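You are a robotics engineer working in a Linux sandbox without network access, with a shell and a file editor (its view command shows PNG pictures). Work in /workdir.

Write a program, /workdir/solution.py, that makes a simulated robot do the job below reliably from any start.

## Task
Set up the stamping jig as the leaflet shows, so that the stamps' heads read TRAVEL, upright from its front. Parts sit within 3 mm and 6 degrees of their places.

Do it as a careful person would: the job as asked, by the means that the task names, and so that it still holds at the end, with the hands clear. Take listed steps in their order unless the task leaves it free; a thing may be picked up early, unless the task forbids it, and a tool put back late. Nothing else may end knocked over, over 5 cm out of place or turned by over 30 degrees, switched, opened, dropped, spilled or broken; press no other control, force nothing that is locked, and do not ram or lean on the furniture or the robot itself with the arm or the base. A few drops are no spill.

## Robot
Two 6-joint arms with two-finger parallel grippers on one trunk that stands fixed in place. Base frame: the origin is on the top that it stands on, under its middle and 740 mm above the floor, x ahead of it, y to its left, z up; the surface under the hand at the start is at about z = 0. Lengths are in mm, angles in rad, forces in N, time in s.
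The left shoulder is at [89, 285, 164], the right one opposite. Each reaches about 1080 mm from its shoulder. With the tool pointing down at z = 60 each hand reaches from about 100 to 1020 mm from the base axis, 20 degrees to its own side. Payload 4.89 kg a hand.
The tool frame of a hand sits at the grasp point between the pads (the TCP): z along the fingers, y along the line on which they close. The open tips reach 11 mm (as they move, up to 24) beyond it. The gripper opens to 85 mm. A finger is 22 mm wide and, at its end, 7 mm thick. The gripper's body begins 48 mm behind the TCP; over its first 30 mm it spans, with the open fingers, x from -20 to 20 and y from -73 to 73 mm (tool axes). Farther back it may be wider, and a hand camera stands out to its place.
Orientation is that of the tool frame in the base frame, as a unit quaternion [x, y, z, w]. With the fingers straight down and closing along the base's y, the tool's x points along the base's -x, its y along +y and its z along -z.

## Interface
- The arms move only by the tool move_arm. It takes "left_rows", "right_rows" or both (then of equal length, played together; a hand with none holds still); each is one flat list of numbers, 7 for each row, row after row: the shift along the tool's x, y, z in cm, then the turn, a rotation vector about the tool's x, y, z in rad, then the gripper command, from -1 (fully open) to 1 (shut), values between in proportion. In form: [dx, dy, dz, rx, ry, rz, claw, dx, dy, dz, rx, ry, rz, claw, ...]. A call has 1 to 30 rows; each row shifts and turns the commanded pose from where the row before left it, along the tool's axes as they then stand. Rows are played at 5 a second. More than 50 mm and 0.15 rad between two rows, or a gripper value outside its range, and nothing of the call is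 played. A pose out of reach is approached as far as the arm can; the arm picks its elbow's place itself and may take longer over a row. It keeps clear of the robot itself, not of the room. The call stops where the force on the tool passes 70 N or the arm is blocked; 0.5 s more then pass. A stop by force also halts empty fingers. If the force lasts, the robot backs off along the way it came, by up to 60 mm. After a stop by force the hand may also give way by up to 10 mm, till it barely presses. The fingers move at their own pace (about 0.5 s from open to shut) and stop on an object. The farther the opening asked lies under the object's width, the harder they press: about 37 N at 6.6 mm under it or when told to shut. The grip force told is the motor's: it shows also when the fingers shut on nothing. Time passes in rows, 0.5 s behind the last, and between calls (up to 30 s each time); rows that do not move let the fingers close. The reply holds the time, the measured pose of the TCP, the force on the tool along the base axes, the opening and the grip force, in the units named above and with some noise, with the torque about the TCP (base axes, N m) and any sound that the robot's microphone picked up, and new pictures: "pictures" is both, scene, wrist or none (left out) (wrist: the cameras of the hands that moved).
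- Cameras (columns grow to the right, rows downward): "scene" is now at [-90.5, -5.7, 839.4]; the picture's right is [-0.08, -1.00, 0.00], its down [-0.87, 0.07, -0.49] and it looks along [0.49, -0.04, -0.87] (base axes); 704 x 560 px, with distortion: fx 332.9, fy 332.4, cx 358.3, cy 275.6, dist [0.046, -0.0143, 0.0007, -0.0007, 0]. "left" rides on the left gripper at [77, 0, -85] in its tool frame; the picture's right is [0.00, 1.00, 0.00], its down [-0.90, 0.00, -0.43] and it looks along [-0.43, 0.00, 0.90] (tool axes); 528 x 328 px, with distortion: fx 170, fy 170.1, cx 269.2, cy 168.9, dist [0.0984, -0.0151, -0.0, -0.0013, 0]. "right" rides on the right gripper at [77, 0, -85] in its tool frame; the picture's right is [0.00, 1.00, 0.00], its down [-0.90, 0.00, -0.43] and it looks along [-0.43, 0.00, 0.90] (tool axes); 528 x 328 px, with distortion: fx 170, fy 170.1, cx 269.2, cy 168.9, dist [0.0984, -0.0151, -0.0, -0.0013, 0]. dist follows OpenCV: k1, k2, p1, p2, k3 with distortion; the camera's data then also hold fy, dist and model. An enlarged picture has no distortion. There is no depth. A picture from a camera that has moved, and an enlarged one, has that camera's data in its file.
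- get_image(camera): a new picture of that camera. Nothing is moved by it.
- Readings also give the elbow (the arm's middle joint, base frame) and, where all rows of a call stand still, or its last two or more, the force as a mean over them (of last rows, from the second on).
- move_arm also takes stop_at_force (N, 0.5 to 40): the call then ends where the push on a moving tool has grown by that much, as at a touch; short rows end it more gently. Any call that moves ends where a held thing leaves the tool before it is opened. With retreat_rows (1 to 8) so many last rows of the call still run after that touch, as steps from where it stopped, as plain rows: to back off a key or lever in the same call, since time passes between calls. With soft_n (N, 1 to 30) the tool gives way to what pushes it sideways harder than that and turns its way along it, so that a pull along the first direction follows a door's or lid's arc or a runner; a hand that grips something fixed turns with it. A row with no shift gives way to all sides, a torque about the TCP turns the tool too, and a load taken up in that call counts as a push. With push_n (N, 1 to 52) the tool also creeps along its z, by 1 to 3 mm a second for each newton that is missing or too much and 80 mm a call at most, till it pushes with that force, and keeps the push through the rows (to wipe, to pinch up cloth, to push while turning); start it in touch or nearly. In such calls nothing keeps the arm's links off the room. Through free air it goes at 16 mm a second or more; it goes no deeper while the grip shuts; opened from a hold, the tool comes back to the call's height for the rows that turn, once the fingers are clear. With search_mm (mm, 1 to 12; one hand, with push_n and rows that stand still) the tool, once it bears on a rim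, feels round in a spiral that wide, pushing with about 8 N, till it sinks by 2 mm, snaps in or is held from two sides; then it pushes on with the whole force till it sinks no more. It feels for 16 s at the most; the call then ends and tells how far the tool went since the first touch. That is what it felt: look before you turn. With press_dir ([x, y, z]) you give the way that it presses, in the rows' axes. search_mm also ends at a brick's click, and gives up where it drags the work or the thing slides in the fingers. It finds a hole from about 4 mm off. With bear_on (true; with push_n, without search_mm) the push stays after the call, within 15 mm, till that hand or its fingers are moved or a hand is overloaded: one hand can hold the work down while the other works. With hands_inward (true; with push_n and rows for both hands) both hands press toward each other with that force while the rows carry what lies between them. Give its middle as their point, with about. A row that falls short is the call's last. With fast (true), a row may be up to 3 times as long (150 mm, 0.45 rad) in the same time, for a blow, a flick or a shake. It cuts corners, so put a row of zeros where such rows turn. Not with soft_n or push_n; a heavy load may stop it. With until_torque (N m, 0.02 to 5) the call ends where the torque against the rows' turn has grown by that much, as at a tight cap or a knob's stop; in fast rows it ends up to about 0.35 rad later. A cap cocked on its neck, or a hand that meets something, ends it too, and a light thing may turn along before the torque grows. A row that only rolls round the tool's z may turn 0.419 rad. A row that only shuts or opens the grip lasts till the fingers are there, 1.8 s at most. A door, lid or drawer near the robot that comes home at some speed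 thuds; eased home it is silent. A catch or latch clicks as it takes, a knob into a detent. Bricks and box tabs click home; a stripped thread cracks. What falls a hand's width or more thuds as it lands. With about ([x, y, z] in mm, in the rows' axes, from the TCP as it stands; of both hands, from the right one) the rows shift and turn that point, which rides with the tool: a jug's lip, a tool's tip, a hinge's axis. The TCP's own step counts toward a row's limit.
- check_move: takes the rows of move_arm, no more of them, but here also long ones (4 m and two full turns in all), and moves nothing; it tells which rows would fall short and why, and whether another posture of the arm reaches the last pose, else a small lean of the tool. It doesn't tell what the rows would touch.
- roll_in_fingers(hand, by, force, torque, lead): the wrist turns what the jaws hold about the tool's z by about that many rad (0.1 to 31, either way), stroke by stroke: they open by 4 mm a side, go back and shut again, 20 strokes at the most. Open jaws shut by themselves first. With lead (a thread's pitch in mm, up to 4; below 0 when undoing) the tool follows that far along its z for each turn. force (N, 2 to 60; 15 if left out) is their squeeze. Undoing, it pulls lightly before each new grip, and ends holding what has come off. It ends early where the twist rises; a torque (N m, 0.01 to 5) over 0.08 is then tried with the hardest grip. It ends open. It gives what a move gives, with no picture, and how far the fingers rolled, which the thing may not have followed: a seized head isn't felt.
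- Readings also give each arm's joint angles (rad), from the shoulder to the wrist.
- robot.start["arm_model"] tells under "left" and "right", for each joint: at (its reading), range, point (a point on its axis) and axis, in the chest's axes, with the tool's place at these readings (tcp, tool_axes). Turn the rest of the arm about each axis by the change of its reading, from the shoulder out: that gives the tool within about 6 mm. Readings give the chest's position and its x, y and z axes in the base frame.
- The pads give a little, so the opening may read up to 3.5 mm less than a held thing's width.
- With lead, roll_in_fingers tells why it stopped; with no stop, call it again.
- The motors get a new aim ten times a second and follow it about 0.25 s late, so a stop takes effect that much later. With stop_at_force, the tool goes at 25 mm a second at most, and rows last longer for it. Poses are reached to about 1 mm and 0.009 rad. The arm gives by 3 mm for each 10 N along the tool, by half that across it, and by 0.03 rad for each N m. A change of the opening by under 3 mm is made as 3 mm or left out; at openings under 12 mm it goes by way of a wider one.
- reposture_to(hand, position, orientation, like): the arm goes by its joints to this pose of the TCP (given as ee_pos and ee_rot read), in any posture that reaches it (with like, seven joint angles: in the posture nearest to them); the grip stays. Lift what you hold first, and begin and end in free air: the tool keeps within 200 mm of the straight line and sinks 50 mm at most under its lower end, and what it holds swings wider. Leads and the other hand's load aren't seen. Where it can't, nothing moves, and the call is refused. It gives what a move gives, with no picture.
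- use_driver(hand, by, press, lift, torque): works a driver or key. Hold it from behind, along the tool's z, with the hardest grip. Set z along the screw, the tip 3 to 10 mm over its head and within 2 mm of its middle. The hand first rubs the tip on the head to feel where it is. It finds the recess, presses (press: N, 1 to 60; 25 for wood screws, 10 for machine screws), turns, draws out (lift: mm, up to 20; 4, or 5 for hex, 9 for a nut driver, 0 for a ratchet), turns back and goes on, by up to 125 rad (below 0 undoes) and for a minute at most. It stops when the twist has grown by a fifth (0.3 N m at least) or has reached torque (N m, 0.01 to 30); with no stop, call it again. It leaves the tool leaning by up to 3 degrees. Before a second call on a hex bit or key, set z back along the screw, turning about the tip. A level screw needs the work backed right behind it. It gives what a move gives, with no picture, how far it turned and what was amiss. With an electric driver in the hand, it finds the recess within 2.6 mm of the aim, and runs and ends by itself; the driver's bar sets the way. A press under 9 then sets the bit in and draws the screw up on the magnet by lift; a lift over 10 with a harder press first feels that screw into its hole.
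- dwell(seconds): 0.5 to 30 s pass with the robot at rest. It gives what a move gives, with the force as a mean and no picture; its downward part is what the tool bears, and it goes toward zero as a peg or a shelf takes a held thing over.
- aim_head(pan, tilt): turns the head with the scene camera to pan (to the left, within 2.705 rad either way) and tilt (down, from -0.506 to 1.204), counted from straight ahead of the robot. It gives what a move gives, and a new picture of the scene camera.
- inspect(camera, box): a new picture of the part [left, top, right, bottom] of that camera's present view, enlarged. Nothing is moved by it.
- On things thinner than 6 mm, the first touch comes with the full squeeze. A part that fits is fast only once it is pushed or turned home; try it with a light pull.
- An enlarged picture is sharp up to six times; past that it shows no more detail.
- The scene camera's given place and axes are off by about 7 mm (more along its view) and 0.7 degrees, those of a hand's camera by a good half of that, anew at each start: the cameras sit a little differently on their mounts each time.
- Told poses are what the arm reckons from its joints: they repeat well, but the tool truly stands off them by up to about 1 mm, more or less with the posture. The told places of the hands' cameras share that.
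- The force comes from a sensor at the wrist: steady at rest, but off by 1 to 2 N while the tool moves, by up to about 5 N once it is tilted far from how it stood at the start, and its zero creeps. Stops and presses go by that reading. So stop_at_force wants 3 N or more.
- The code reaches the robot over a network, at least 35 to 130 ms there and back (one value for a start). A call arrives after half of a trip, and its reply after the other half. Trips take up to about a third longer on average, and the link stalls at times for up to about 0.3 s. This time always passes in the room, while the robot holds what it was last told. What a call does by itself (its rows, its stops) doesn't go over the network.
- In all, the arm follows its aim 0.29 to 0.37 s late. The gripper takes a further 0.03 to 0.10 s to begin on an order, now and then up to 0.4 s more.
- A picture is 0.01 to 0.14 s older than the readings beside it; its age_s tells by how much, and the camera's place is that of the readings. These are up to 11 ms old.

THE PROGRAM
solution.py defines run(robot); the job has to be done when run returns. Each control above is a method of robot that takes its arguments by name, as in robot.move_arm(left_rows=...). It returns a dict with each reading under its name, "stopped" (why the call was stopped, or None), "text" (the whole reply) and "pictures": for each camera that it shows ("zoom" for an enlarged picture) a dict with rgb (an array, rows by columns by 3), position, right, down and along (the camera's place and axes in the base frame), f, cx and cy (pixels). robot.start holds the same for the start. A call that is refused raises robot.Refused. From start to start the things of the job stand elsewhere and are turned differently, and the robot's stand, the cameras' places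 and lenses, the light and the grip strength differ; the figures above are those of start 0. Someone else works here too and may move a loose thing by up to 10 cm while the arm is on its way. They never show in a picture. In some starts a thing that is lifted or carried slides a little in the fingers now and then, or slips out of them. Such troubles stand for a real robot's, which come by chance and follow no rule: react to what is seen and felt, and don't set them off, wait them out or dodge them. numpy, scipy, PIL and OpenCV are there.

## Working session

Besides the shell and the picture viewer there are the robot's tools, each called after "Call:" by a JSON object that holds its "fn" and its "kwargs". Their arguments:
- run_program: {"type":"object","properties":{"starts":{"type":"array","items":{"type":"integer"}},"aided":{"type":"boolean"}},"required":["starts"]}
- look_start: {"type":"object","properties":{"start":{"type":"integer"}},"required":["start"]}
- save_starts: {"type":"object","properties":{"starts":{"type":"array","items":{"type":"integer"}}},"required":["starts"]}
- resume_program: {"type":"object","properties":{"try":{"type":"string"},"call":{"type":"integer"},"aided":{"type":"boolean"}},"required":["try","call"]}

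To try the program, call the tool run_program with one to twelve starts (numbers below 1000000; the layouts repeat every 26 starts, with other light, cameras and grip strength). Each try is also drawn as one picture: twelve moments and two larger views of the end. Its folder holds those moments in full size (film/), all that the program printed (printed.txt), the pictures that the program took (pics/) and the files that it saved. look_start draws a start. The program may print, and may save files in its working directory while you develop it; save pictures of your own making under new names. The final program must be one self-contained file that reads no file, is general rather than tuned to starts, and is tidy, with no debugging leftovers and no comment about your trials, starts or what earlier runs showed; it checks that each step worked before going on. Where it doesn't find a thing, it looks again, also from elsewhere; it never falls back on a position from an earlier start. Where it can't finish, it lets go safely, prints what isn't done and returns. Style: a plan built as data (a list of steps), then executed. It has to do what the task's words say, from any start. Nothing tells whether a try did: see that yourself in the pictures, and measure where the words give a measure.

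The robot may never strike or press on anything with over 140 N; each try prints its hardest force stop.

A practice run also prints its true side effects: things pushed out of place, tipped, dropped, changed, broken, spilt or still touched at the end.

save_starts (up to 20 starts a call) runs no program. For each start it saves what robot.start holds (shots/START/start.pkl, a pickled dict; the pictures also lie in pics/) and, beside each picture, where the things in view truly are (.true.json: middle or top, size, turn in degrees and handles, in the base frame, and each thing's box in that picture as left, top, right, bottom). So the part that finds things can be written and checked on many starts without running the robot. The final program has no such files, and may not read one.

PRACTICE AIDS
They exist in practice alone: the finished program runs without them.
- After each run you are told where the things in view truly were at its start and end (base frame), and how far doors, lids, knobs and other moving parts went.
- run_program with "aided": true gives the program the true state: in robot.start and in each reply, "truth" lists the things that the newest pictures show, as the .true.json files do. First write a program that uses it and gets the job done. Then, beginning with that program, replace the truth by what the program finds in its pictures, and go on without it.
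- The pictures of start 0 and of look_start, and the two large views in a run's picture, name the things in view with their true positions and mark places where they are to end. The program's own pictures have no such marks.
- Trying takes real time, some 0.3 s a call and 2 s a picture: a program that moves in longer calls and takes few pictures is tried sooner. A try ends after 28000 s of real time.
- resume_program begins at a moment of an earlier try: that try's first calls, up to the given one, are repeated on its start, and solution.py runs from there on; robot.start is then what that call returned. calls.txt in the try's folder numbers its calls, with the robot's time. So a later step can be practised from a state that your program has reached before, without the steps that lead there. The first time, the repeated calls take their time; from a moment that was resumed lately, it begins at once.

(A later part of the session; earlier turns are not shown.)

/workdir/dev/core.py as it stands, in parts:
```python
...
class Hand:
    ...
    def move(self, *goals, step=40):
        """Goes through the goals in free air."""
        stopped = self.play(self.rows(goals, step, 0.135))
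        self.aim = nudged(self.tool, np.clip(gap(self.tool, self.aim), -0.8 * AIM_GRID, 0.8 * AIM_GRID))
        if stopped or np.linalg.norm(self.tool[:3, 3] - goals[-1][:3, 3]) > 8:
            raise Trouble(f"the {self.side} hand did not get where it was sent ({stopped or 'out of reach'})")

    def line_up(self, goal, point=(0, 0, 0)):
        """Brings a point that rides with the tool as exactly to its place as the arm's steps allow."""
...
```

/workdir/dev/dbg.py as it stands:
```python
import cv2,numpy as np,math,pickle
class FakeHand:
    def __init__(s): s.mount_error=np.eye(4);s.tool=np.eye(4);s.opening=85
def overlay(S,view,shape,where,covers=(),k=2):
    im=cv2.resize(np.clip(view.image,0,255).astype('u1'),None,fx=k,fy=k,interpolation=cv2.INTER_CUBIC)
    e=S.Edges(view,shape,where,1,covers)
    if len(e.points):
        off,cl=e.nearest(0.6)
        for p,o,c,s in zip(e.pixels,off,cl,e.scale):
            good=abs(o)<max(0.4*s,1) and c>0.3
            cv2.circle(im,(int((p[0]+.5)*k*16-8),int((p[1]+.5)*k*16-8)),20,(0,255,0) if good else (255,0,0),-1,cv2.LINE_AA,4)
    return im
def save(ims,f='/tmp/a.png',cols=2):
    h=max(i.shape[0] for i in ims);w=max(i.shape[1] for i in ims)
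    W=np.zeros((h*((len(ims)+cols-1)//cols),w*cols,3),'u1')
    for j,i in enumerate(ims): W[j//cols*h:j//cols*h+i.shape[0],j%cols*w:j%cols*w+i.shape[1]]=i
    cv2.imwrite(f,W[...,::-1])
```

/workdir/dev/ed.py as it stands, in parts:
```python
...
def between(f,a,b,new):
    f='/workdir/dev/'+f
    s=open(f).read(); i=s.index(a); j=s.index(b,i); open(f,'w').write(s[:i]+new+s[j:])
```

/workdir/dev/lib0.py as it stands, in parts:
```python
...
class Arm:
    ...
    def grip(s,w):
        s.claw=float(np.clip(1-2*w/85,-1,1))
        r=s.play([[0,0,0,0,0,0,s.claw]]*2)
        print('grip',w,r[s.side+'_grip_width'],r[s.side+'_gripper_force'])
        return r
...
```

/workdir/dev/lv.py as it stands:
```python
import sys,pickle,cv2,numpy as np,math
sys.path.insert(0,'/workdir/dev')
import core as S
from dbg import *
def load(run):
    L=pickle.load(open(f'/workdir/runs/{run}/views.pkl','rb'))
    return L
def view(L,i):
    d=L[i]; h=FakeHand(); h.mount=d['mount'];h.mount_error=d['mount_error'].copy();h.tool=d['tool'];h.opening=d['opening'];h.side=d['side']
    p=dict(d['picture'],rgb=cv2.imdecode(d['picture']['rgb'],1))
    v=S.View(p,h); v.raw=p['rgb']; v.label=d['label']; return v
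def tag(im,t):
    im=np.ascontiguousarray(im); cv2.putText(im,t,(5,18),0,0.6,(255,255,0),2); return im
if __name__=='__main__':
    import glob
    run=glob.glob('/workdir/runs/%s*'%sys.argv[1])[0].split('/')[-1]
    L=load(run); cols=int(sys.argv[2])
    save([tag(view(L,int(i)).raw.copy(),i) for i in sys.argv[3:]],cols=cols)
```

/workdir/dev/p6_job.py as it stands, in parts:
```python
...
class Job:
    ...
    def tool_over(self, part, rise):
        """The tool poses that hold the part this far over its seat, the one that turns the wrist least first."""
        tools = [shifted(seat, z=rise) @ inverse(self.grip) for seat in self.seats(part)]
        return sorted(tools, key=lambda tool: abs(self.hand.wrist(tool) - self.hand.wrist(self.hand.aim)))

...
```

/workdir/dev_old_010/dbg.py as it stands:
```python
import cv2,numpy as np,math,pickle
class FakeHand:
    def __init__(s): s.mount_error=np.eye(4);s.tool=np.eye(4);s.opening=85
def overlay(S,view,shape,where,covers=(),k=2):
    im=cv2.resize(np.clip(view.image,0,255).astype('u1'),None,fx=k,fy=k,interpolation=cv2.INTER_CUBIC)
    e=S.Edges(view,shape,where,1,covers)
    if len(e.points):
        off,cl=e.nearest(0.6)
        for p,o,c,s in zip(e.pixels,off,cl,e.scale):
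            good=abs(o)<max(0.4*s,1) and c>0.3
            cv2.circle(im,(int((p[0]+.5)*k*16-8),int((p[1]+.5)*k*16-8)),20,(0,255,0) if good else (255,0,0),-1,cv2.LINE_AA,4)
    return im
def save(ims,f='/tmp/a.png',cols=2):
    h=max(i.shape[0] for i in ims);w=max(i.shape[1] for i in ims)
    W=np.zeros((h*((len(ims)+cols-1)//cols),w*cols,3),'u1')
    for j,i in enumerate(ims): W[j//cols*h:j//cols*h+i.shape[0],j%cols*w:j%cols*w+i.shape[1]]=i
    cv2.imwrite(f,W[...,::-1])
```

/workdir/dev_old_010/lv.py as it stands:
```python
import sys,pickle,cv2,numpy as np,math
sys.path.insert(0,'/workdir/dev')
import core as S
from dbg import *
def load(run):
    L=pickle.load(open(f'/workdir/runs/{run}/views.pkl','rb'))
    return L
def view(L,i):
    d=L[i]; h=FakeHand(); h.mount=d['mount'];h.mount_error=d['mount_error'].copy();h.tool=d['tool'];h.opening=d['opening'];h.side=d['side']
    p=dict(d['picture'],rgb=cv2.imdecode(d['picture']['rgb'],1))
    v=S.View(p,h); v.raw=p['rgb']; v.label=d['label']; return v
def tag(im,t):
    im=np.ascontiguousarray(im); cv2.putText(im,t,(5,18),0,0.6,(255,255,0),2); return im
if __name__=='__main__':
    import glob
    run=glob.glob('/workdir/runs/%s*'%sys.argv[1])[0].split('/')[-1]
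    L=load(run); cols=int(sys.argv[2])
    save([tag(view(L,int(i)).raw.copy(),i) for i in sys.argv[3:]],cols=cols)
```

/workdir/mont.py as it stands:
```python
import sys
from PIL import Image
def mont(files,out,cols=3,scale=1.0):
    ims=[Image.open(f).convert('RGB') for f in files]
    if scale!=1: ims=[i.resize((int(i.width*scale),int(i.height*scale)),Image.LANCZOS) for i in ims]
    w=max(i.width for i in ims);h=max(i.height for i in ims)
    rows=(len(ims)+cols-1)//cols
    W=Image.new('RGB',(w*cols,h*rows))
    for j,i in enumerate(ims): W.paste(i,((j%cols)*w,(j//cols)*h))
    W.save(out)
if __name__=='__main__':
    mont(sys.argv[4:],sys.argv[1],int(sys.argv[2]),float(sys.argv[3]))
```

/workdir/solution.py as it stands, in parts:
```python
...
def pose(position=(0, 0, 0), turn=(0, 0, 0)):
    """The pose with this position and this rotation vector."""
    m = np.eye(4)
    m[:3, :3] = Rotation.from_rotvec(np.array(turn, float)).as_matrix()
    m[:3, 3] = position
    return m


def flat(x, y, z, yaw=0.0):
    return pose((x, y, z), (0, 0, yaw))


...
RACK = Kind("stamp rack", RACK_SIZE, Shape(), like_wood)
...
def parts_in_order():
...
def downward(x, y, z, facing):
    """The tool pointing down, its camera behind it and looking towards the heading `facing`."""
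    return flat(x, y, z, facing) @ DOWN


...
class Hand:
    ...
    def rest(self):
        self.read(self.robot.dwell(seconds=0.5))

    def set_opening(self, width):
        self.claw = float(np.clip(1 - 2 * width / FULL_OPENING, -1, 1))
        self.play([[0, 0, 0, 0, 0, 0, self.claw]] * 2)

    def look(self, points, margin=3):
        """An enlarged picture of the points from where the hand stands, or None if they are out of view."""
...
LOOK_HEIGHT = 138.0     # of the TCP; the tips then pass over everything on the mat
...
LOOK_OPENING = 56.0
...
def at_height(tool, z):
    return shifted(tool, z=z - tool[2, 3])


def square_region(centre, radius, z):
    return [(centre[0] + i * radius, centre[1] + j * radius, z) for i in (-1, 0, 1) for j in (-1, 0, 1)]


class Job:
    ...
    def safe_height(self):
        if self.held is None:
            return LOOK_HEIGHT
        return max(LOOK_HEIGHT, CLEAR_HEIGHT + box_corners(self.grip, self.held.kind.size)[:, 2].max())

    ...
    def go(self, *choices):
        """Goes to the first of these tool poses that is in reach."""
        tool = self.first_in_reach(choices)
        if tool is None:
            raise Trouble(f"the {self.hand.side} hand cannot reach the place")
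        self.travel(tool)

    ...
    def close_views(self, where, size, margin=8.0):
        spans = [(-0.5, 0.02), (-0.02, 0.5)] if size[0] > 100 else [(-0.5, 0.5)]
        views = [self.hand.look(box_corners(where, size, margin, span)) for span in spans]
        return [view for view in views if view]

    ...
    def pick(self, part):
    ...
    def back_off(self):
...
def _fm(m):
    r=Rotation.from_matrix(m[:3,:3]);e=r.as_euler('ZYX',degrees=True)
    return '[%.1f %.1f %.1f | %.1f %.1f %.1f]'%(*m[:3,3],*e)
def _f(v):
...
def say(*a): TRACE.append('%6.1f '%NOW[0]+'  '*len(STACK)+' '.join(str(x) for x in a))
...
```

```bash
cd /workdir && python3 dev/lv.py 014_start12 3 36 37 38 47 48 49 && cp /tmp/a.png /tmp/b.png && python3 dev/lv.py 014_start5 3 68 69 70 73 74 75 && python3 mont.py /tmp/c.png 1 1 /tmp/b.png /tmp/a.png; python3 - <<'E'
import json,glob
for s in range(26):
    for f in glob.glob(f'/workdir/shots/{s}/pics/*scene*.true.json'):
        T=json.load(open(f))
        if s==12: print(T)
E
```

```text
{'time_s': 0.0, 'things': [{'name': 'stamping jig', 'centre': [268.0, -15.0, 31.0], 'size': [190.0, 68.0, 62.0], 'yaw': -177.0, 'tilt': 0, 'foot_top_z': [0.0, 62.0], 'box': [350, 320, 439, 440]}, {'name': 'long brass tag', 'centre': [224.0, -185.0, 20.0], 'size': [132.0, 20.0, 2.0], 'yaw': -98.0, 'tilt': 0, 'foot_top_z': [19.0, 21.0], 'box': [439, 422, 519, 489]}, {'name': 'stamp guide', 'centre': [335.0, -266.0, 16.0], 'size': [190.0, 28.0, 20.0], 'yaw': -105.0, 'tilt': 32, 'foot_top_z': [0.0, 32.0], 'box': [503, 372, 582, 433]}, {'name': 'letter e stamp', 'centre': [230.0, 307.0, 39.0], 'size': [12.0, 12.0, 70.0], 'yaw': -90.0, 'tilt': 0, 'foot_top_z': [4.0, 74.0], 'box': [209, 283, 224, 304]}, {'name': 'letter a stamp', 'centre': [230.0, 231.0, 39.0],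 'size': [12.0, 12.0, 70.0], 'yaw': 0.0, 'tilt': 0, 'foot_top_z': [4.0, 74.0], 'box': [247, 305, 262, 325]}, {'name': 'letter l stamp', 'centre': [290.0, 307.0, 39.0], 'size': [12.0, 12.0, 70.0], 'yaw': -90.0, 'tilt': 0, 'foot_top_z': [4.0, 74.0], 'box': [231, 255, 245, 276]}, {'name': 'letter r stamp', 'centre': [290.0, 269.0, 39.0], 'size': [12.0, 12.0, 70.0], 'yaw': -180.0, 'tilt': 0, 'foot_top_z': [4.0, 74.0], 'box': [250, 266, 263, 287]}, {'name': 'letter v stamp', 'centre': [290.0, 231.0, 39.0], 'size': [12.0, 12.0, 70.0], 'yaw': -90.0, 'tilt': 0, 'foot_top_z': [4.0, 74.0], 'box': [268, 276, 281, 297]}, {'name': 'letter t stamp', 'centre': [290.0, 193.0, 39.0], 'size': [12.0, 12.0, 70.0], 'yaw': -90.0, 'tilt': 0, 'foot_top_z': [4.0, 74.0], 'box': [288, 287, 300, 308]}, {'name': 'stamping jig leaflet', 'centre': [522.0, 81.0, 133.0], 'size': [420.0, 193.0, 265.0], 'yaw': -93.0, 'tilt': 0, 'foot_top_z': [0.0, 265.0], 'box': [293, 64, 583, 339]}, {'name': 'copper wire spool', 'centre': [575.0, 625.0, 24.0], 'size': [54.0, 54.0, 48.0], 'yaw': 90.0, 'tilt': 0, 'foot_top_z': [0.0, 48.0], 'box': [176, 71, 209, 109]}, {'name': 'brass wire spool', 'centre': [560.0, 710.0, 24.0], 'size': [54.0, 54.0, 48.0], 'yaw': 90.0, 'tilt': 0, 'foot_top_z': [0.0, 48.0], 'box': [137, 59, 171, 97]}, {'name': 'letter k stamp', 'centre': [230.0, 269.0, 39.0], 'size': [12.0, 12.0, 70.0], 'yaw': -90.0, 'tilt': 0, 'foot_top_z': [4.0, 74.0], 'box': [228, 294, 242, 314]}, {'name': 'stamp rack', 'centre': [260.0, 250.0, 14.0], 'size': [160.0, 110.0, 28.0], 'yaw': -90.0, 'tilt': 0, 'foot_top_z': [0.0, 28.0], 'box': [201, 255, 315, 356]}, {'name': 'duster', 'centre': [218.0, 550.0, 23.0], 'corners': [[173.0, 621.0, 7.0], [169.0, 469.0, 1.0], [239.0, 460.0, 27.0], [240.0, 638.0, 28.0]], 'top_z': 78.0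, 'own_corners': [[254.0, 573.0, 1.0], [197.0, 632.0, 1.0], [240.0, 638.0, 28.0], [169.0, 469.0, 1.0]], 'lies_open': 0.18, 'box': [96, 206, 153, 281]}, {'name': 'letter f stamp', 'centre': [230.0, 193.0, 39.0], 'size': [12.0, 12.0, 70.0], 'yaw': -90.0, 'tilt': 0, 'foot_top_z': [4.0, 74.0], 'box': [268, 316, 281, 336]}]}
```

View /tmp/c.png

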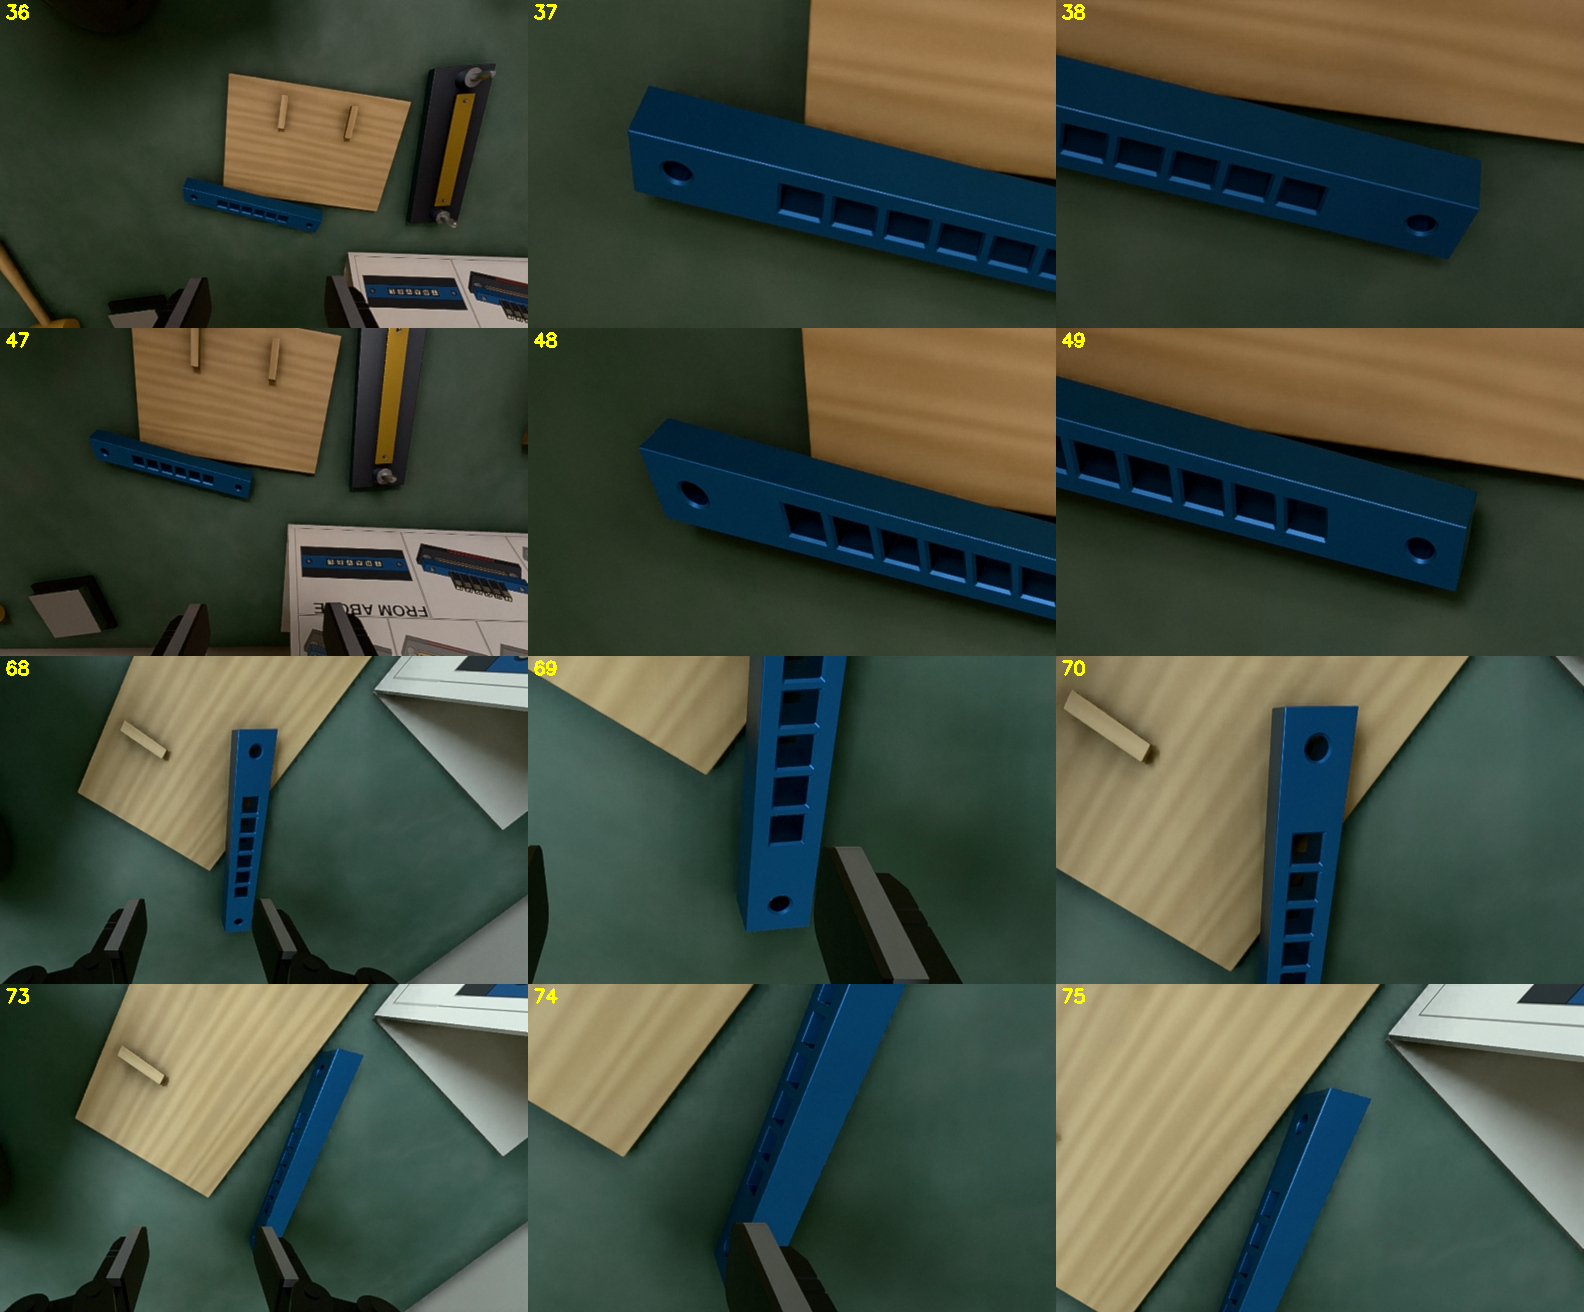

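```bash
cd /workdir && python3 - <<'E'
import json,glob
for s in range(26):
    D={}
    for f in glob.glob(f'/workdir/shots/{s}/pics/*.true.json'):
        for t in json.load(open(f))['things']: D[t['name']]=t
    def f(n):
        t=D.get(n)
        return '-' if not t else '%s y%d t%s'%([int(v) for v in t['centre']],t['yaw'],t.get('tilt'))
    print(s,'G',f('stamp guide'),'T',f('long brass tag'),'J',f('stamping jig'),'R',f('stamp rack'),'L',f('stamping jig leaflet'))
E
python3 - <<'E'
import pickle
d=pickle.load(open('/workdir/shots/0/start.pkl','rb'))
import numpy as np
np.set_printoptions(suppress=True)
for k,v in d['arm_model']['right'].items(): print(k,v)
E
```

```text
0 G [297, -254, 20] y-101 t0 T [225, -240, 20] y-101 t0 J [241, -8, 31] y140 t0 R [260, 200, 14] y-90 t0 L [484, -27, 133] y-91 t0
1 G [419, -241, 20] y-108 t0 T [325, -175, 20] y-89 t0 J [375, 110, 31] y-35 t0 R [360, 300, 14] y-90 t0 L [591, 121, 133] y-89 t0
2 G [297, -222, 20] y-98 t0 T [223, -211, 20] y-98 t0 J [260, 30, 31] y-90 t0 R [260, 250, 14] y-90 t0 L [481, 80, 133] y-89 t0
3 G [362, -240, 20] y124 t0 T [273, -271, 20] y-88 t0 J [310, -20, 31] y-90 t0 R [310, 200, 14] y-90 t0 L [570, -19, 133] y-89 t0
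4 G [349, -148, 17] y106 t15 T [228, -164, 20] y-82 t0 J [260, 80, 31] y-90 t0 R [260, 300, 14] y-90 t0 L [516, 119, 133] y-94 t0
5 G [332, -288, 19] y-61 t8 T [220, -208, 20] y-94 t0 J [260, 30, 31] y-90 t0 R [259, 252, 14] y-91 t0 L [469, 63, 133] y-96 t0
6 G [343, -225, 20] y75 t0 T [280, -142, 20] y-89 t0 J [310, 80, 31] y-90 t0 R [310, 300, 14] y-90 t0 L [565, 99, 133] y-91 t0
7 G [347, -116, 20] y-90 t0 T [273, -116, 20] y-90 t0 J [310, 130, 31] y-90 t0 R [310, 350, 14] y-90 t0 L [527, 84, 133] y-96 t0
8 G [372, -245, 20] y105 t0 T [275, -270, 20] y-89 t0 J [300, -5, 31] y47 t0 R [310, 200, 14] y-90 t0 L [554, -39, 133] y-90 t0
9 G [390, -305, 19] y-83 t16 T [278, -308, 20] y-95 t0 J [310, -70, 31] y-90 t0 R - L [538, -24, 133] y-87 t0
10 G [364, -248, 20] y-94 t0 T [290, -243, 20] y-94 t0 J [318, -11, 31] y78 t0 R - L [551, -56, 133] y-90 t0
11 G [298, -268, 20] y94 t0 T [240, -224, 20] y-90 t0 J [264, 13, 31] y-134 t0 R [260, 250, 14] y-90 t0 L [486, -4, 133] y-89 t0
12 G [335, -266, 16] y-105 t32 T [224, -185, 20] y-98 t0 J [268, -15, 31] y-177 t0 R [260, 250, 14] y-90 t0 L [522, 81, 133] y-93 t0
13 G [296, -170, 20] y-90 t0 T [222, -170, 20] y-90 t0 J [275, 52, 31] y36 t0 R - L [501, 82, 133] y-90 t0
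14 G [384, -299, 20] y-62 t0 T [284, -218, 20] y-93 t0 J [310, 30, 31] y-90 t0 R [310, 250, 14] y-90 t0 L [549, 96, 133] y-99 t0
15 G [409, -159, 20] y-95 t0 T [335, -152, 20] y-95 t0 J [367, 26, 31] y177 t0 R [358, 301, 14] y-92 t0 L [595, -44, 133] y-92 t0
16 G [350, -328, 20] y68 t0 T [277, -260, 20] y-112 t0 J [310, -20, 31] y-90 t0 R - L [549, -93, 133] y-92 t0
17 G [374, -183, 20] y-109 t10 T [272, -269, 20] y-84 t0 J [305, 12, 31] y-170 t0 R [310, 200, 14] y-90 t0 L [541, -90, 133] y-92 t0
18 G [285, -258, 20] y98 t0 T [223, -223, 20] y-82 t0 J [254, 70, 31] y-17 t0 R [260, 250, 14] y-90 t0 L [486, -22, 133] y-92 t0
19 G [414, -100, 20] y-98 t0 T [341, -90, 20] y-98 t0 J [365, 149, 31] y-143 t0 R [360, 350, 14] y-90 t0 L [616, 98, 133] y-86 t0
20 G [358, -192, 20] y-84 t0 T [284, -199, 20] y-84 t0 J [291, 60, 31] y142 t0 R [310, 250, 14] y-90 t0 L [541, 85, 133] y-83 t0
21 G [381, -172, 20] y-110 t0 T [290, -224, 20] y-85 t0 J [298, 64, 31] y-17 t0 R - L [574, 33, 133] y-90 t0
22 G - T - J - R - L -
23 G [319, -259, 20] y-60 t0 T [227, -215, 20] y-95 t0 J [255, 8, 31] y143 t0 R [260, 250, 14] y-90 t0 L [522, 38, 133] y-91 t0
24 G [327, -78, 20] y-86 t0 T [237, -119, 20] y-93 t0 J [251, 145, 31] y61 t0 R - L [507, 158, 133] y-85 t0
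25 G [329, -210, 20] y64 t0 T - J [242, -13, 31] y10 t0 R [260, 200, 14] y-90 t0 L [509, -23, 133] y-91 t0
at [0.3817, 0.23719, 0.0, 1.47306, 1.70972, 1.5708, 0.38327]
range [[-2.96706, 2.96706], [-1.65806, 1.95477], [0.0, 0.0], [0.03491, 2.86234], [-1.15192, 4.76475], [-2.96706, 2.96706], [-3.05433, 3.05433]]
point [[60.0, -420.0, 0.0], [8.6, -291.9, 0.0], [8.6, -291.9, 0.0], [150.1, -376.3, 413.1], [510.3, -231.7, 358.6], [463.0, -113.8, 358.6], [555.8, -76.6, 258.6]]
axis [[0.0, 0.0, 1.0], [-0.3725, 0.928, 0.0], [0.0, 0.0, 0.0], [-0.3725, 0.928, 0.0], [0.3725, -0.928, 0.0], [-0.928, -0.3725, 0.0005], [-0.0004, -0.0002, -1.0]]
slides [False, False, False, False, False, False, False]
tcp [555.7, -76.6, 116.5]
tool_axes [[-1.0, 0.0016, 0.0004], [0.0016, 1.0, -0.0002], [-0.0004, -0.0002, -1.0]]
```

```bash
cd /workdir && python3 dev/lv.py 014_start5 3 77 88 96 78 89 97
```

```text
(no output)
```

View /tmp/a.png

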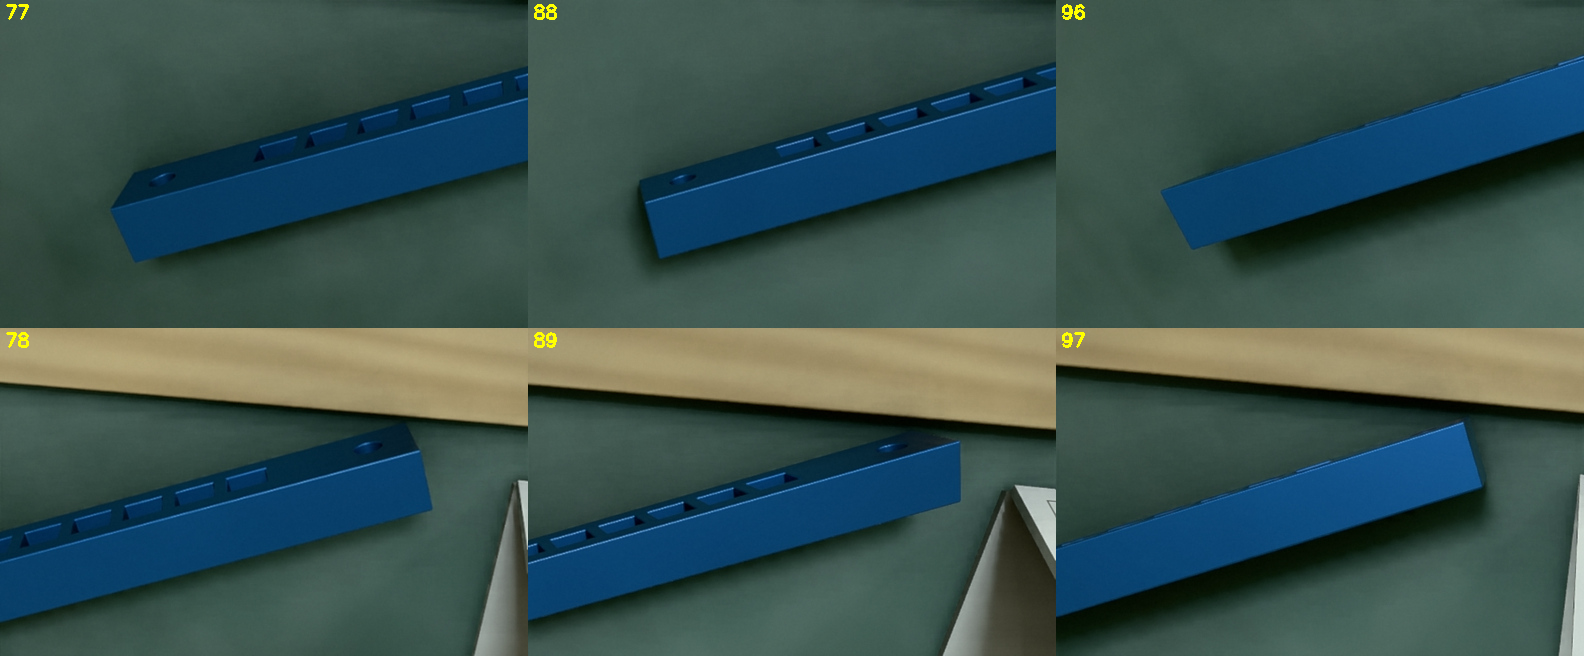

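```bash
cd /workdir && cp -r dev dev_old_014 && cat build.sh && cd dev && python3 - <<'E'
from ed import *
f='p6_job.py'
between(f,"        hand.move(self.tool_over(part, rise)[0], step=15)\n","    def height_over_seat",'''        hand.move(self.tool_over(part, rise)[0], step=15)
        hand.line_up(self.tool_over(part, hover)[0], self.grip[:3, 3])

''')
E
sed -n '/def bring_over_seat/,/def put/p' p6_job.py; cat ed.py
```

```text
#!/bin/bash
# build.sh [dev]: concatenates the parts; with dev also the recorder
cd /workdir; cat dev/p[1-9]_*.py > dev/core.py; cp dev/core.py solution.py
[ "$1" = dev ] && cat dev/rec.py >> solution.py
python3 -c "import solution"
    def bring_over_seat(self, part):
        """Carries the part to just over its seat, and lines it up by looks at the jig and at the grip."""
        hand, hover = self.hand, part.entry + 4
        # Beside the jig, the part hides little of it and is itself seen against the bare mat.
        beside, rise = (50, CLEAR_HEIGHT - part.seat[2, 3]) if part.letter else (36, POST_TOP + 15 - part.seat[2, 3])
        for _ in range(3):
            tool = self.first_in_reach(self.tool_over(part, 0))
            spots = [] if tool is None else [shifted(tool, z=rise) @ flat(0, side * beside, 0) for side in (1, -1)]
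            self.go(*sorted(spots, key=lambda spot: spot[0, 3]))
            self.measure_grip()
            if self.measure_jig():
                break
            self.find_jig_again()
        else:
            raise Trouble("the jig does not stay in place")
        hand.move(self.tool_over(part, rise)[0], step=15)
        hand.line_up(self.tool_over(part, hover)[0], self.grip[:3, 3])

    def height_over_seat(self, part):
        return (self.hand.tool @ self.grip)[2, 3] - part.seat[2, 3]

    def put(self, part):
def sub(f,a,b):
    f='/workdir/dev/'+f
    s=open(f).read(); assert s.count(a)==1,(f,a,s.count(a)); open(f,'w').write(s.replace(a,b))
def between(f,a,b,new):
    f='/workdir/dev/'+f
    s=open(f).read(); i=s.index(a); j=s.index(b,i); open(f,'w').write(s[:i]+new+s[j:])
```

```bash
cd /workdir && cat > dev/exp1.py <<'E'

def _exp(job):
    h=job.hand; P=parts_in_order()
    job.pick(P[1])
    # lay the guide on its side beside the board
    t=downward(300,-400,150,math.pi/2)
    job.go(t)
    t2=t@pose(turn=(1.2,0,0))
    h.move(t2); h.move(at_height(t2,78)); h.rest()
    g=h.tool@job.grip; say('guide at',_fm(g),'zaxis',g[:3,2].round(2))
    h.set_opening(70); job.held=None
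    h.move(h.aim@flat(0,0,-60),at_height(h.aim@flat(0,0,-60),200)); h.set_opening(LOOK_OPENING)
    for x,f in ((g[0,3]+10,0),(g[0,3]+15,math.pi)):
        try:
            job.go(downward(x,g[1,3],LOOK_HEIGHT,f),downward(x,g[1,3],LOOK_HEIGHT,f+0.4),downward(x,g[1,3],LOOK_HEIGHT,f-0.4))
            say('views',_f(job.close_views(flat(g[0,3],g[1,3],0,math.pi/2),(190,60,28))))
        except Trouble as e: say(e)
    J=job.jig[:2,3]
    for k,part in enumerate(P[2:]):
        try:
            job.pick(part)
            R=job.last_seen[RACK.name][:2,3]
            spot=[(J+R)/2+(70,0),R+(0,15),J,J+(25,20),R+(-30,-50),J+(0,-150)][k]
            job.go(*[downward(*spot,job.safe_height(),f) for f in (0.3*k,0,1,-1)])
            h.set_opening(LOOK_OPENING); job.held=None; h.rest(); h.rest()
            say('drop',part.name,spot.round(),_f(h.look(square_region(spot,110,10))))
        except Trouble as e: say(e); job.back_off()
    for x,y in ((300,0),(300,240),(300,-240)):
        job.go(downward(x,y,280,0)); say('survey',_f(h.look(square_region((x-10,y),230,10))))
def build_plan():
    return [("a", Job.prepare, ()),("b", Job.study_jig, ()),("c",_exp,())]
E
./build.sh dev && cat dev/exp1.py >> solution.py && python3 -c "import solution" && echo ok
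```

```text
ok
```

Call:
{"fn": "run_program", "kwargs": {"starts": [2,6]}}

```text
start 2: the program ran to its end; ended at 79 s after 81 calls; force stops 0; side effects: sj guide is still touched; picture: runs/015_start2/film.png
truly, at the start (base frame, mm): stamping jig middle [260.0, 30.0, 31.0], turned -90.0 degrees; long brass tag middle [223.0, -211.0, 20.0], turned -98.0 degrees; stamp guide middle [297.0, -222.0, 20.0], turned -98.0 degrees; letter e stamp middle [230.0, 307.0, 39.0], turned -90.0 degrees; letter a stamp middle [230.0, 231.0, 39.0], turned 0.0 degrees; letter l stamp middle [290.0, 307.0, 39.0], turned -90.0 degrees; letter r stamp middle [290.0, 269.0, 39.0], turned -180.0 degrees; letter v stamp middle [290.0, 231.0, 39.0], turned -90.0 degrees; letter t stamp middle [290.0, 193.0, 39.0], turned -90.0 degrees; stamping jig leaflet middle [481.0, 80.0, 133.0], turned -89.0 degrees; copper wire spool middle [575.0, 625.0, 24.0], turned 90.0 degrees; brass wire spool middle [560.0, 710.0, 24.0], turned 90.0 degrees; jig parts board middle [261.0, -217.0, 10.0], turned -98.0 degrees; letter f stamp middle [230.0, 193.0, 39.0], turned -90.0 degrees; stamp rack middle [260.0, 250.0, 14.0], turned -90.0 degrees; letter k stamp middle [230.0, 269.0, 39.0], turned -90.0 degrees
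truly, at the end (base frame, mm): stamping jig middle [260.0, 30.0, 31.0], turned -90.0 degrees; long brass tag middle [224.0, -211.0, 20.0], turned -98.0 degrees; stamp guide middle [305.0, -399.0, 133.0], turned -90.0 degrees; letter e stamp middle [230.0, 307.0, 39.0], turned -90.0 degrees; letter a stamp middle [230.0, 231.0, 39.0], turned 0.0 degrees; letter l stamp middle [290.0, 307.0, 39.0], turned -90.0 degrees; letter r stamp middle [290.0, 269.0, 39.0], turned -180.0 degrees; letter v stamp middle [290.0, 231.0, 39.0], turned -90.0 degrees; letter t stamp middle [290.0, 193.0, 39.0], turned -90.0 degrees; jig parts board middle [261.0, -217.0, 10.0], turned -98.0 degrees; stamping block middle [550.0, -470.0, 15.0], turned -82.0 degrees
Stopped: the right hand did not get where it was sent (out of reach).
Not done: c.

start 6: the program ran to its end; ended at 75 s after 71 calls; force stops 0; side effects: sj guide is still touched; picture: runs/015_start6/film.png
truly, at the start (base frame, mm): stamping jig middle [310.0, 80.0, 31.0], turned -90.0 degrees; long brass tag middle [280.0, -142.0, 20.0], turned -89.0 degrees; stamp guide middle [343.0, -225.0, 20.0], turned 75.0 degrees; letter e stamp middle [280.0, 357.0, 39.0], turned -90.0 degrees; letter a stamp middle [280.0, 281.0, 39.0], turned 0.0 degrees; letter l stamp middle [340.0, 357.0, 39.0], turned -90.0 degrees; letter r stamp middle [340.0, 319.0, 39.0], turned -180.0 degrees; letter v stamp middle [340.0, 281.0, 39.0], turned -90.0 degrees; letter t stamp middle [340.0, 243.0, 39.0], turned -90.0 degrees; stamping jig leaflet middle [565.0, 99.0, 133.0], turned -91.0 degrees; jig parts board middle [318.0, -142.0, 10.0], turned -89.0 degrees; copper wire spool middle [625.0, 675.0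, 24.0], turned 90.0 degrees; letter f stamp middle [280.0, 243.0, 39.0], turned -90.0 degrees; letter k stamp middle [280.0, 319.0, 39.0], turned -90.0 degrees; stamp rack middle [310.0, 300.0, 14.0], turned -90.0 degrees; duster middle [268.0, 599.0, 23.0], its own corners [[304.0, 623.0, 1.0], [247.0, 682.0, 1.0], [290.0, 688.0, 28.0], [219.0, 519.0, 1.0]], 18% lying open
truly, at the end (base frame, mm): stamping jig middle [310.0, 80.0, 31.0], turned -90.0 degrees; long brass tag middle [280.0, -142.0, 20.0], turned -89.0 degrees; stamp guide middle [303.0, -399.0, 132.0], turned 90.0 degrees; letter e stamp middle [280.0, 357.0, 39.0], turned -90.0 degrees; letter a stamp middle [280.0, 281.0, 39.0], turned 0.0 degrees; letter l stamp middle [340.0, 357.0, 39.0], turned -90.0 degrees; letter r stamp middle [340.0, 319.0, 39.0], turned -180.0 degrees; letter v stamp middle [340.0, 281.0, 39.0], turned -90.0 degrees; letter t stamp middle [340.0, 243.0, 39.0], turned -90.0 degrees; jig parts board middle [318.0, -142.0, 10.0], turned -89.0 degrees; stamping block middle [600.0, -420.0, 15.0], turned -82.0 degrees; rawhide mallet middle [507.0, -602.0, 19.0], turned -78.0 degrees
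Stopped: the right hand did not get where it was sent (out of reach).
Not done: c.
```

```bash
cd /workdir && sed -i 's/t2=t@pose(turn=(1.2,0,0))/t2=t@pose(turn=(-1.2,0,0))/' dev/exp1.py && ./build.sh dev && cat dev/exp1.py >> solution.py && python3 -c "import solution" && echo ok
```

```text
ok
```

Call:
{"fn": "run_program", "kwargs": {"starts": [2,6]}}

```text
start 2: the program ran to its end; ended at 262 s after 237 calls; force stops 0; side effects: none; picture: runs/016_start2/film.png
truly, at the start (base frame, mm): stamping jig middle [260.0, 30.0, 31.0], turned -90.0 degrees; long brass tag middle [223.0, -211.0, 20.0], turned -98.0 degrees; stamp guide middle [297.0, -222.0, 20.0], turned -98.0 degrees; letter e stamp middle [230.0, 307.0, 39.0], turned -90.0 degrees; letter a stamp middle [230.0, 231.0, 39.0], turned 0.0 degrees; letter l stamp middle [290.0, 307.0, 39.0], turned -90.0 degrees; letter r stamp middle [290.0, 269.0, 39.0], turned -180.0 degrees; letter v stamp middle [290.0, 231.0, 39.0], turned -90.0 degrees; letter t stamp middle [290.0, 193.0, 39.0], turned -90.0 degrees; stamping jig leaflet middle [481.0, 80.0, 133.0], turned -89.0 degrees; copper wire spool middle [575.0, 625.0, 24.0], turned 90.0 degrees; brass wire spool middle [560.0, 710.0, 24.0], turned 90.0 degrees; jig parts board middle [261.0, -217.0, 10.0], turned -98.0 degrees; letter f stamp middle [230.0, 193.0, 39.0], turned -90.0 degrees; stamp rack middle [260.0, 250.0, 14.0], turned -90.0 degrees; letter k stamp middle [230.0, 269.0, 39.0], turned -90.0 degrees
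truly, at the end (base frame, mm): stamping jig middle [260.0, 30.0, 31.0], turned -90.0 degrees; long brass tag middle [224.0, -211.0, 20.0], turned -98.0 degrees; stamp guide middle [274.0, -400.0, 16.0], turned -97.0 degrees; letter e stamp middle [244.0, 244.0, 34.0], turned -170.0 degrees; letter a stamp middle [257.0, 29.0, 60.0], turned 32.0 degrees; letter l stamp middle [285.0, -94.0, 12.0], turned 82.0 degrees; letter r stamp middle [301.0, 277.0, 34.0], turned 93.0 degrees; letter v stamp middle [198.0, 80.0, 15.0], turned -78.0 degrees; letter t stamp middle [334.0, 139.0, 35.0], turned 178.0 degrees; jig parts board middle [261.0, -217.0, 10.0], turned -98.0 degrees; stamping jig leaflet middle [481.0, 80.0, 133.0], turned -89.0 degrees; stamping block middle [550.0, -470.0, 15.0], turned -82.0 degrees
The jig is set up and reads TRAVEL.

start 6: the program ran to its end; ended at 267 s after 233 calls; force stops 0; side effects: none; picture: runs/016_start6/film.png
truly, at the start (base frame, mm): stamping jig middle [310.0, 80.0, 31.0], turned -90.0 degrees; long brass tag middle [280.0, -142.0, 20.0], turned -89.0 degrees; stamp guide middle [343.0, -225.0, 20.0], turned 75.0 degrees; letter e stamp middle [280.0, 357.0, 39.0], turned -90.0 degrees; letter a stamp middle [280.0, 281.0, 39.0], turned 0.0 degrees; letter l stamp middle [340.0, 357.0, 39.0], turned -90.0 degrees; letter r stamp middle [340.0, 319.0, 39.0], turned -180.0 degrees; letter v stamp middle [340.0, 281.0, 39.0], turned -90.0 degrees; letter t stamp middle [340.0, 243.0, 39.0], turned -90.0 degrees; stamping jig leaflet middle [565.0, 99.0, 133.0], turned -91.0 degrees; jig parts board middle [318.0, -142.0, 10.0], turned -89.0 degrees; copper wire spool middle [625.0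, 675.0, 24.0], turned 90.0 degrees; letter f stamp middle [280.0, 243.0, 39.0], turned -90.0 degrees; letter k stamp middle [280.0, 319.0, 39.0], turned -90.0 degrees; stamp rack middle [310.0, 300.0, 14.0], turned -90.0 degrees; duster middle [268.0, 599.0, 23.0], its own corners [[304.0, 623.0, 1.0], [247.0, 682.0, 1.0], [290.0, 688.0, 28.0], [219.0, 519.0, 1.0]], 18% lying open
truly, at the end (base frame, mm): stamping jig middle [310.0, 80.0, 31.0], turned -90.0 degrees; long brass tag middle [280.0, -142.0, 20.0], turned -89.0 degrees; stamp guide middle [299.0, -397.0, 14.0], turned 86.0 degrees; letter e stamp middle [294.0, 294.0, 34.0], turned -15.0 degrees; letter a stamp middle [244.0, 109.0, 6.0], turned -55.0 degrees; letter l stamp middle [310.0, -67.0, 45.0], turned -94.0 degrees; letter r stamp middle [353.0, 326.0, 34.0], turned 92.0 degrees; letter v stamp middle [335.0, 103.0, 51.0], turned -133.0 degrees; letter t stamp middle [374.0, 190.0, 35.0], turned 1.0 degrees; jig parts board middle [318.0, -142.0, 10.0], turned -89.0 degrees; stamping block middle [600.0, -420.0, 15.0], turned -82.0 degrees
The jig is set up and reads TRAVEL.
```

```bash
cd /workdir && for r in 2 6; do grep -E "guide at| views | drop |survey" runs/016_start$r/trace.txt | cut -c1-100 | tr -s ' ' | tr '\n' ';'; echo; done
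```

```text
 80.8 guide at [274.2 -399.5 67.6 | 90.3 0.1 68.8] zaxis [0.93 0.01 0.36]; 90.4 views (v32, v33); 97.7 views (v34, v35); 132.7 drop stamp T [329. 140.] v39; 151.5 drop stamp R [258. 264.] v41; 179.4 drop stamp A [259. 30.] v43; 206.1 drop stamp V [284. 50.] v45; 226.1 drop stamp E [228. 199.] v47; 247.8 drop stamp L [ 259. -120.] v49; 252.6 survey v50; 256.4 survey v51; 261.4 survey v52;
 77.6 guide at [273.3 -400.5 67.6 | 90.3 -0.3 68.8] zaxis [0.93 0. 0.36]; 87.2 views (v26, v27); 94.6 views (v28, v29); 132.3 drop stamp T [380. 189.] v33; 153.4 drop stamp R [310. 314.] v35; 175.7 drop stamp A [311. 79.] v37; 196.5 drop stamp V [336. 99.] v39; 222.8 drop stamp E [280. 248.] v41; 252.8 drop stamp L [311. -71.] v43; 257.6 survey v44; 261.5 survey v45; 266.5 survey v46;
```

```bash
cd /workdir && python3 dev/lv.py 016_start6 3 26 28 29 39 41 45 && cp /tmp/a.png /tmp/b.png && python3 dev/lv.py 016_start2 3 45 47 49 50 51 52 && python3 mont.py /tmp/c.png 1 1 /tmp/b.png /tmp/a.png
```

```text
(no output)
```

View /tmp/c.png

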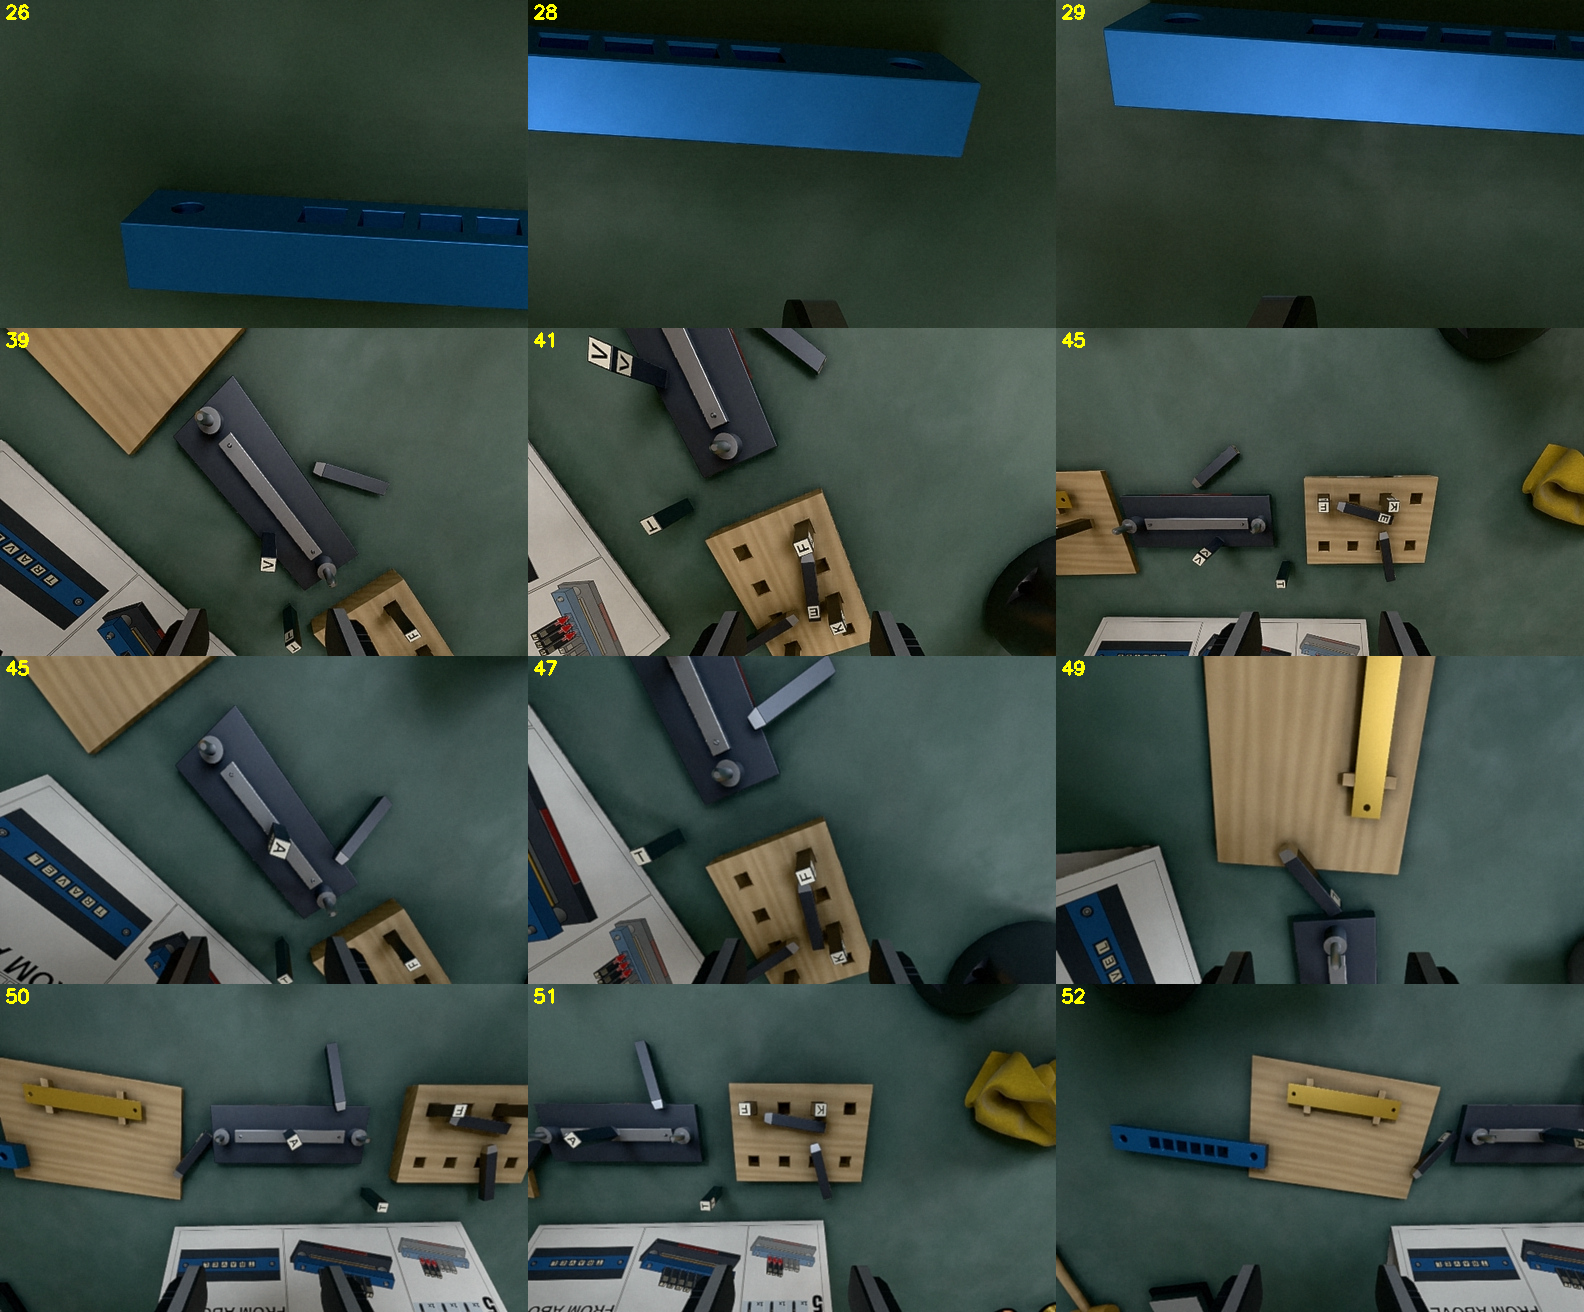

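```bash
cd /workdir && python3 - <<'E'
import sys; sys.path.insert(0,'dev')
from lv import *
L=load('016_start6')
ims=[]
for i,(x0,y0) in ((26,(120,170)),(28,(120,10))):
    im=view(L,i).raw[y0:y0+90,x0:x0+380].astype(float)
    ims.append(cv2.resize(np.clip((im/im.max())**0.6*255,0,255).astype('u1'),None,fx=3,fy=3,interpolation=cv2.INTER_CUBIC))
save(ims,cols=1)
E
```

```text
(no output)
```

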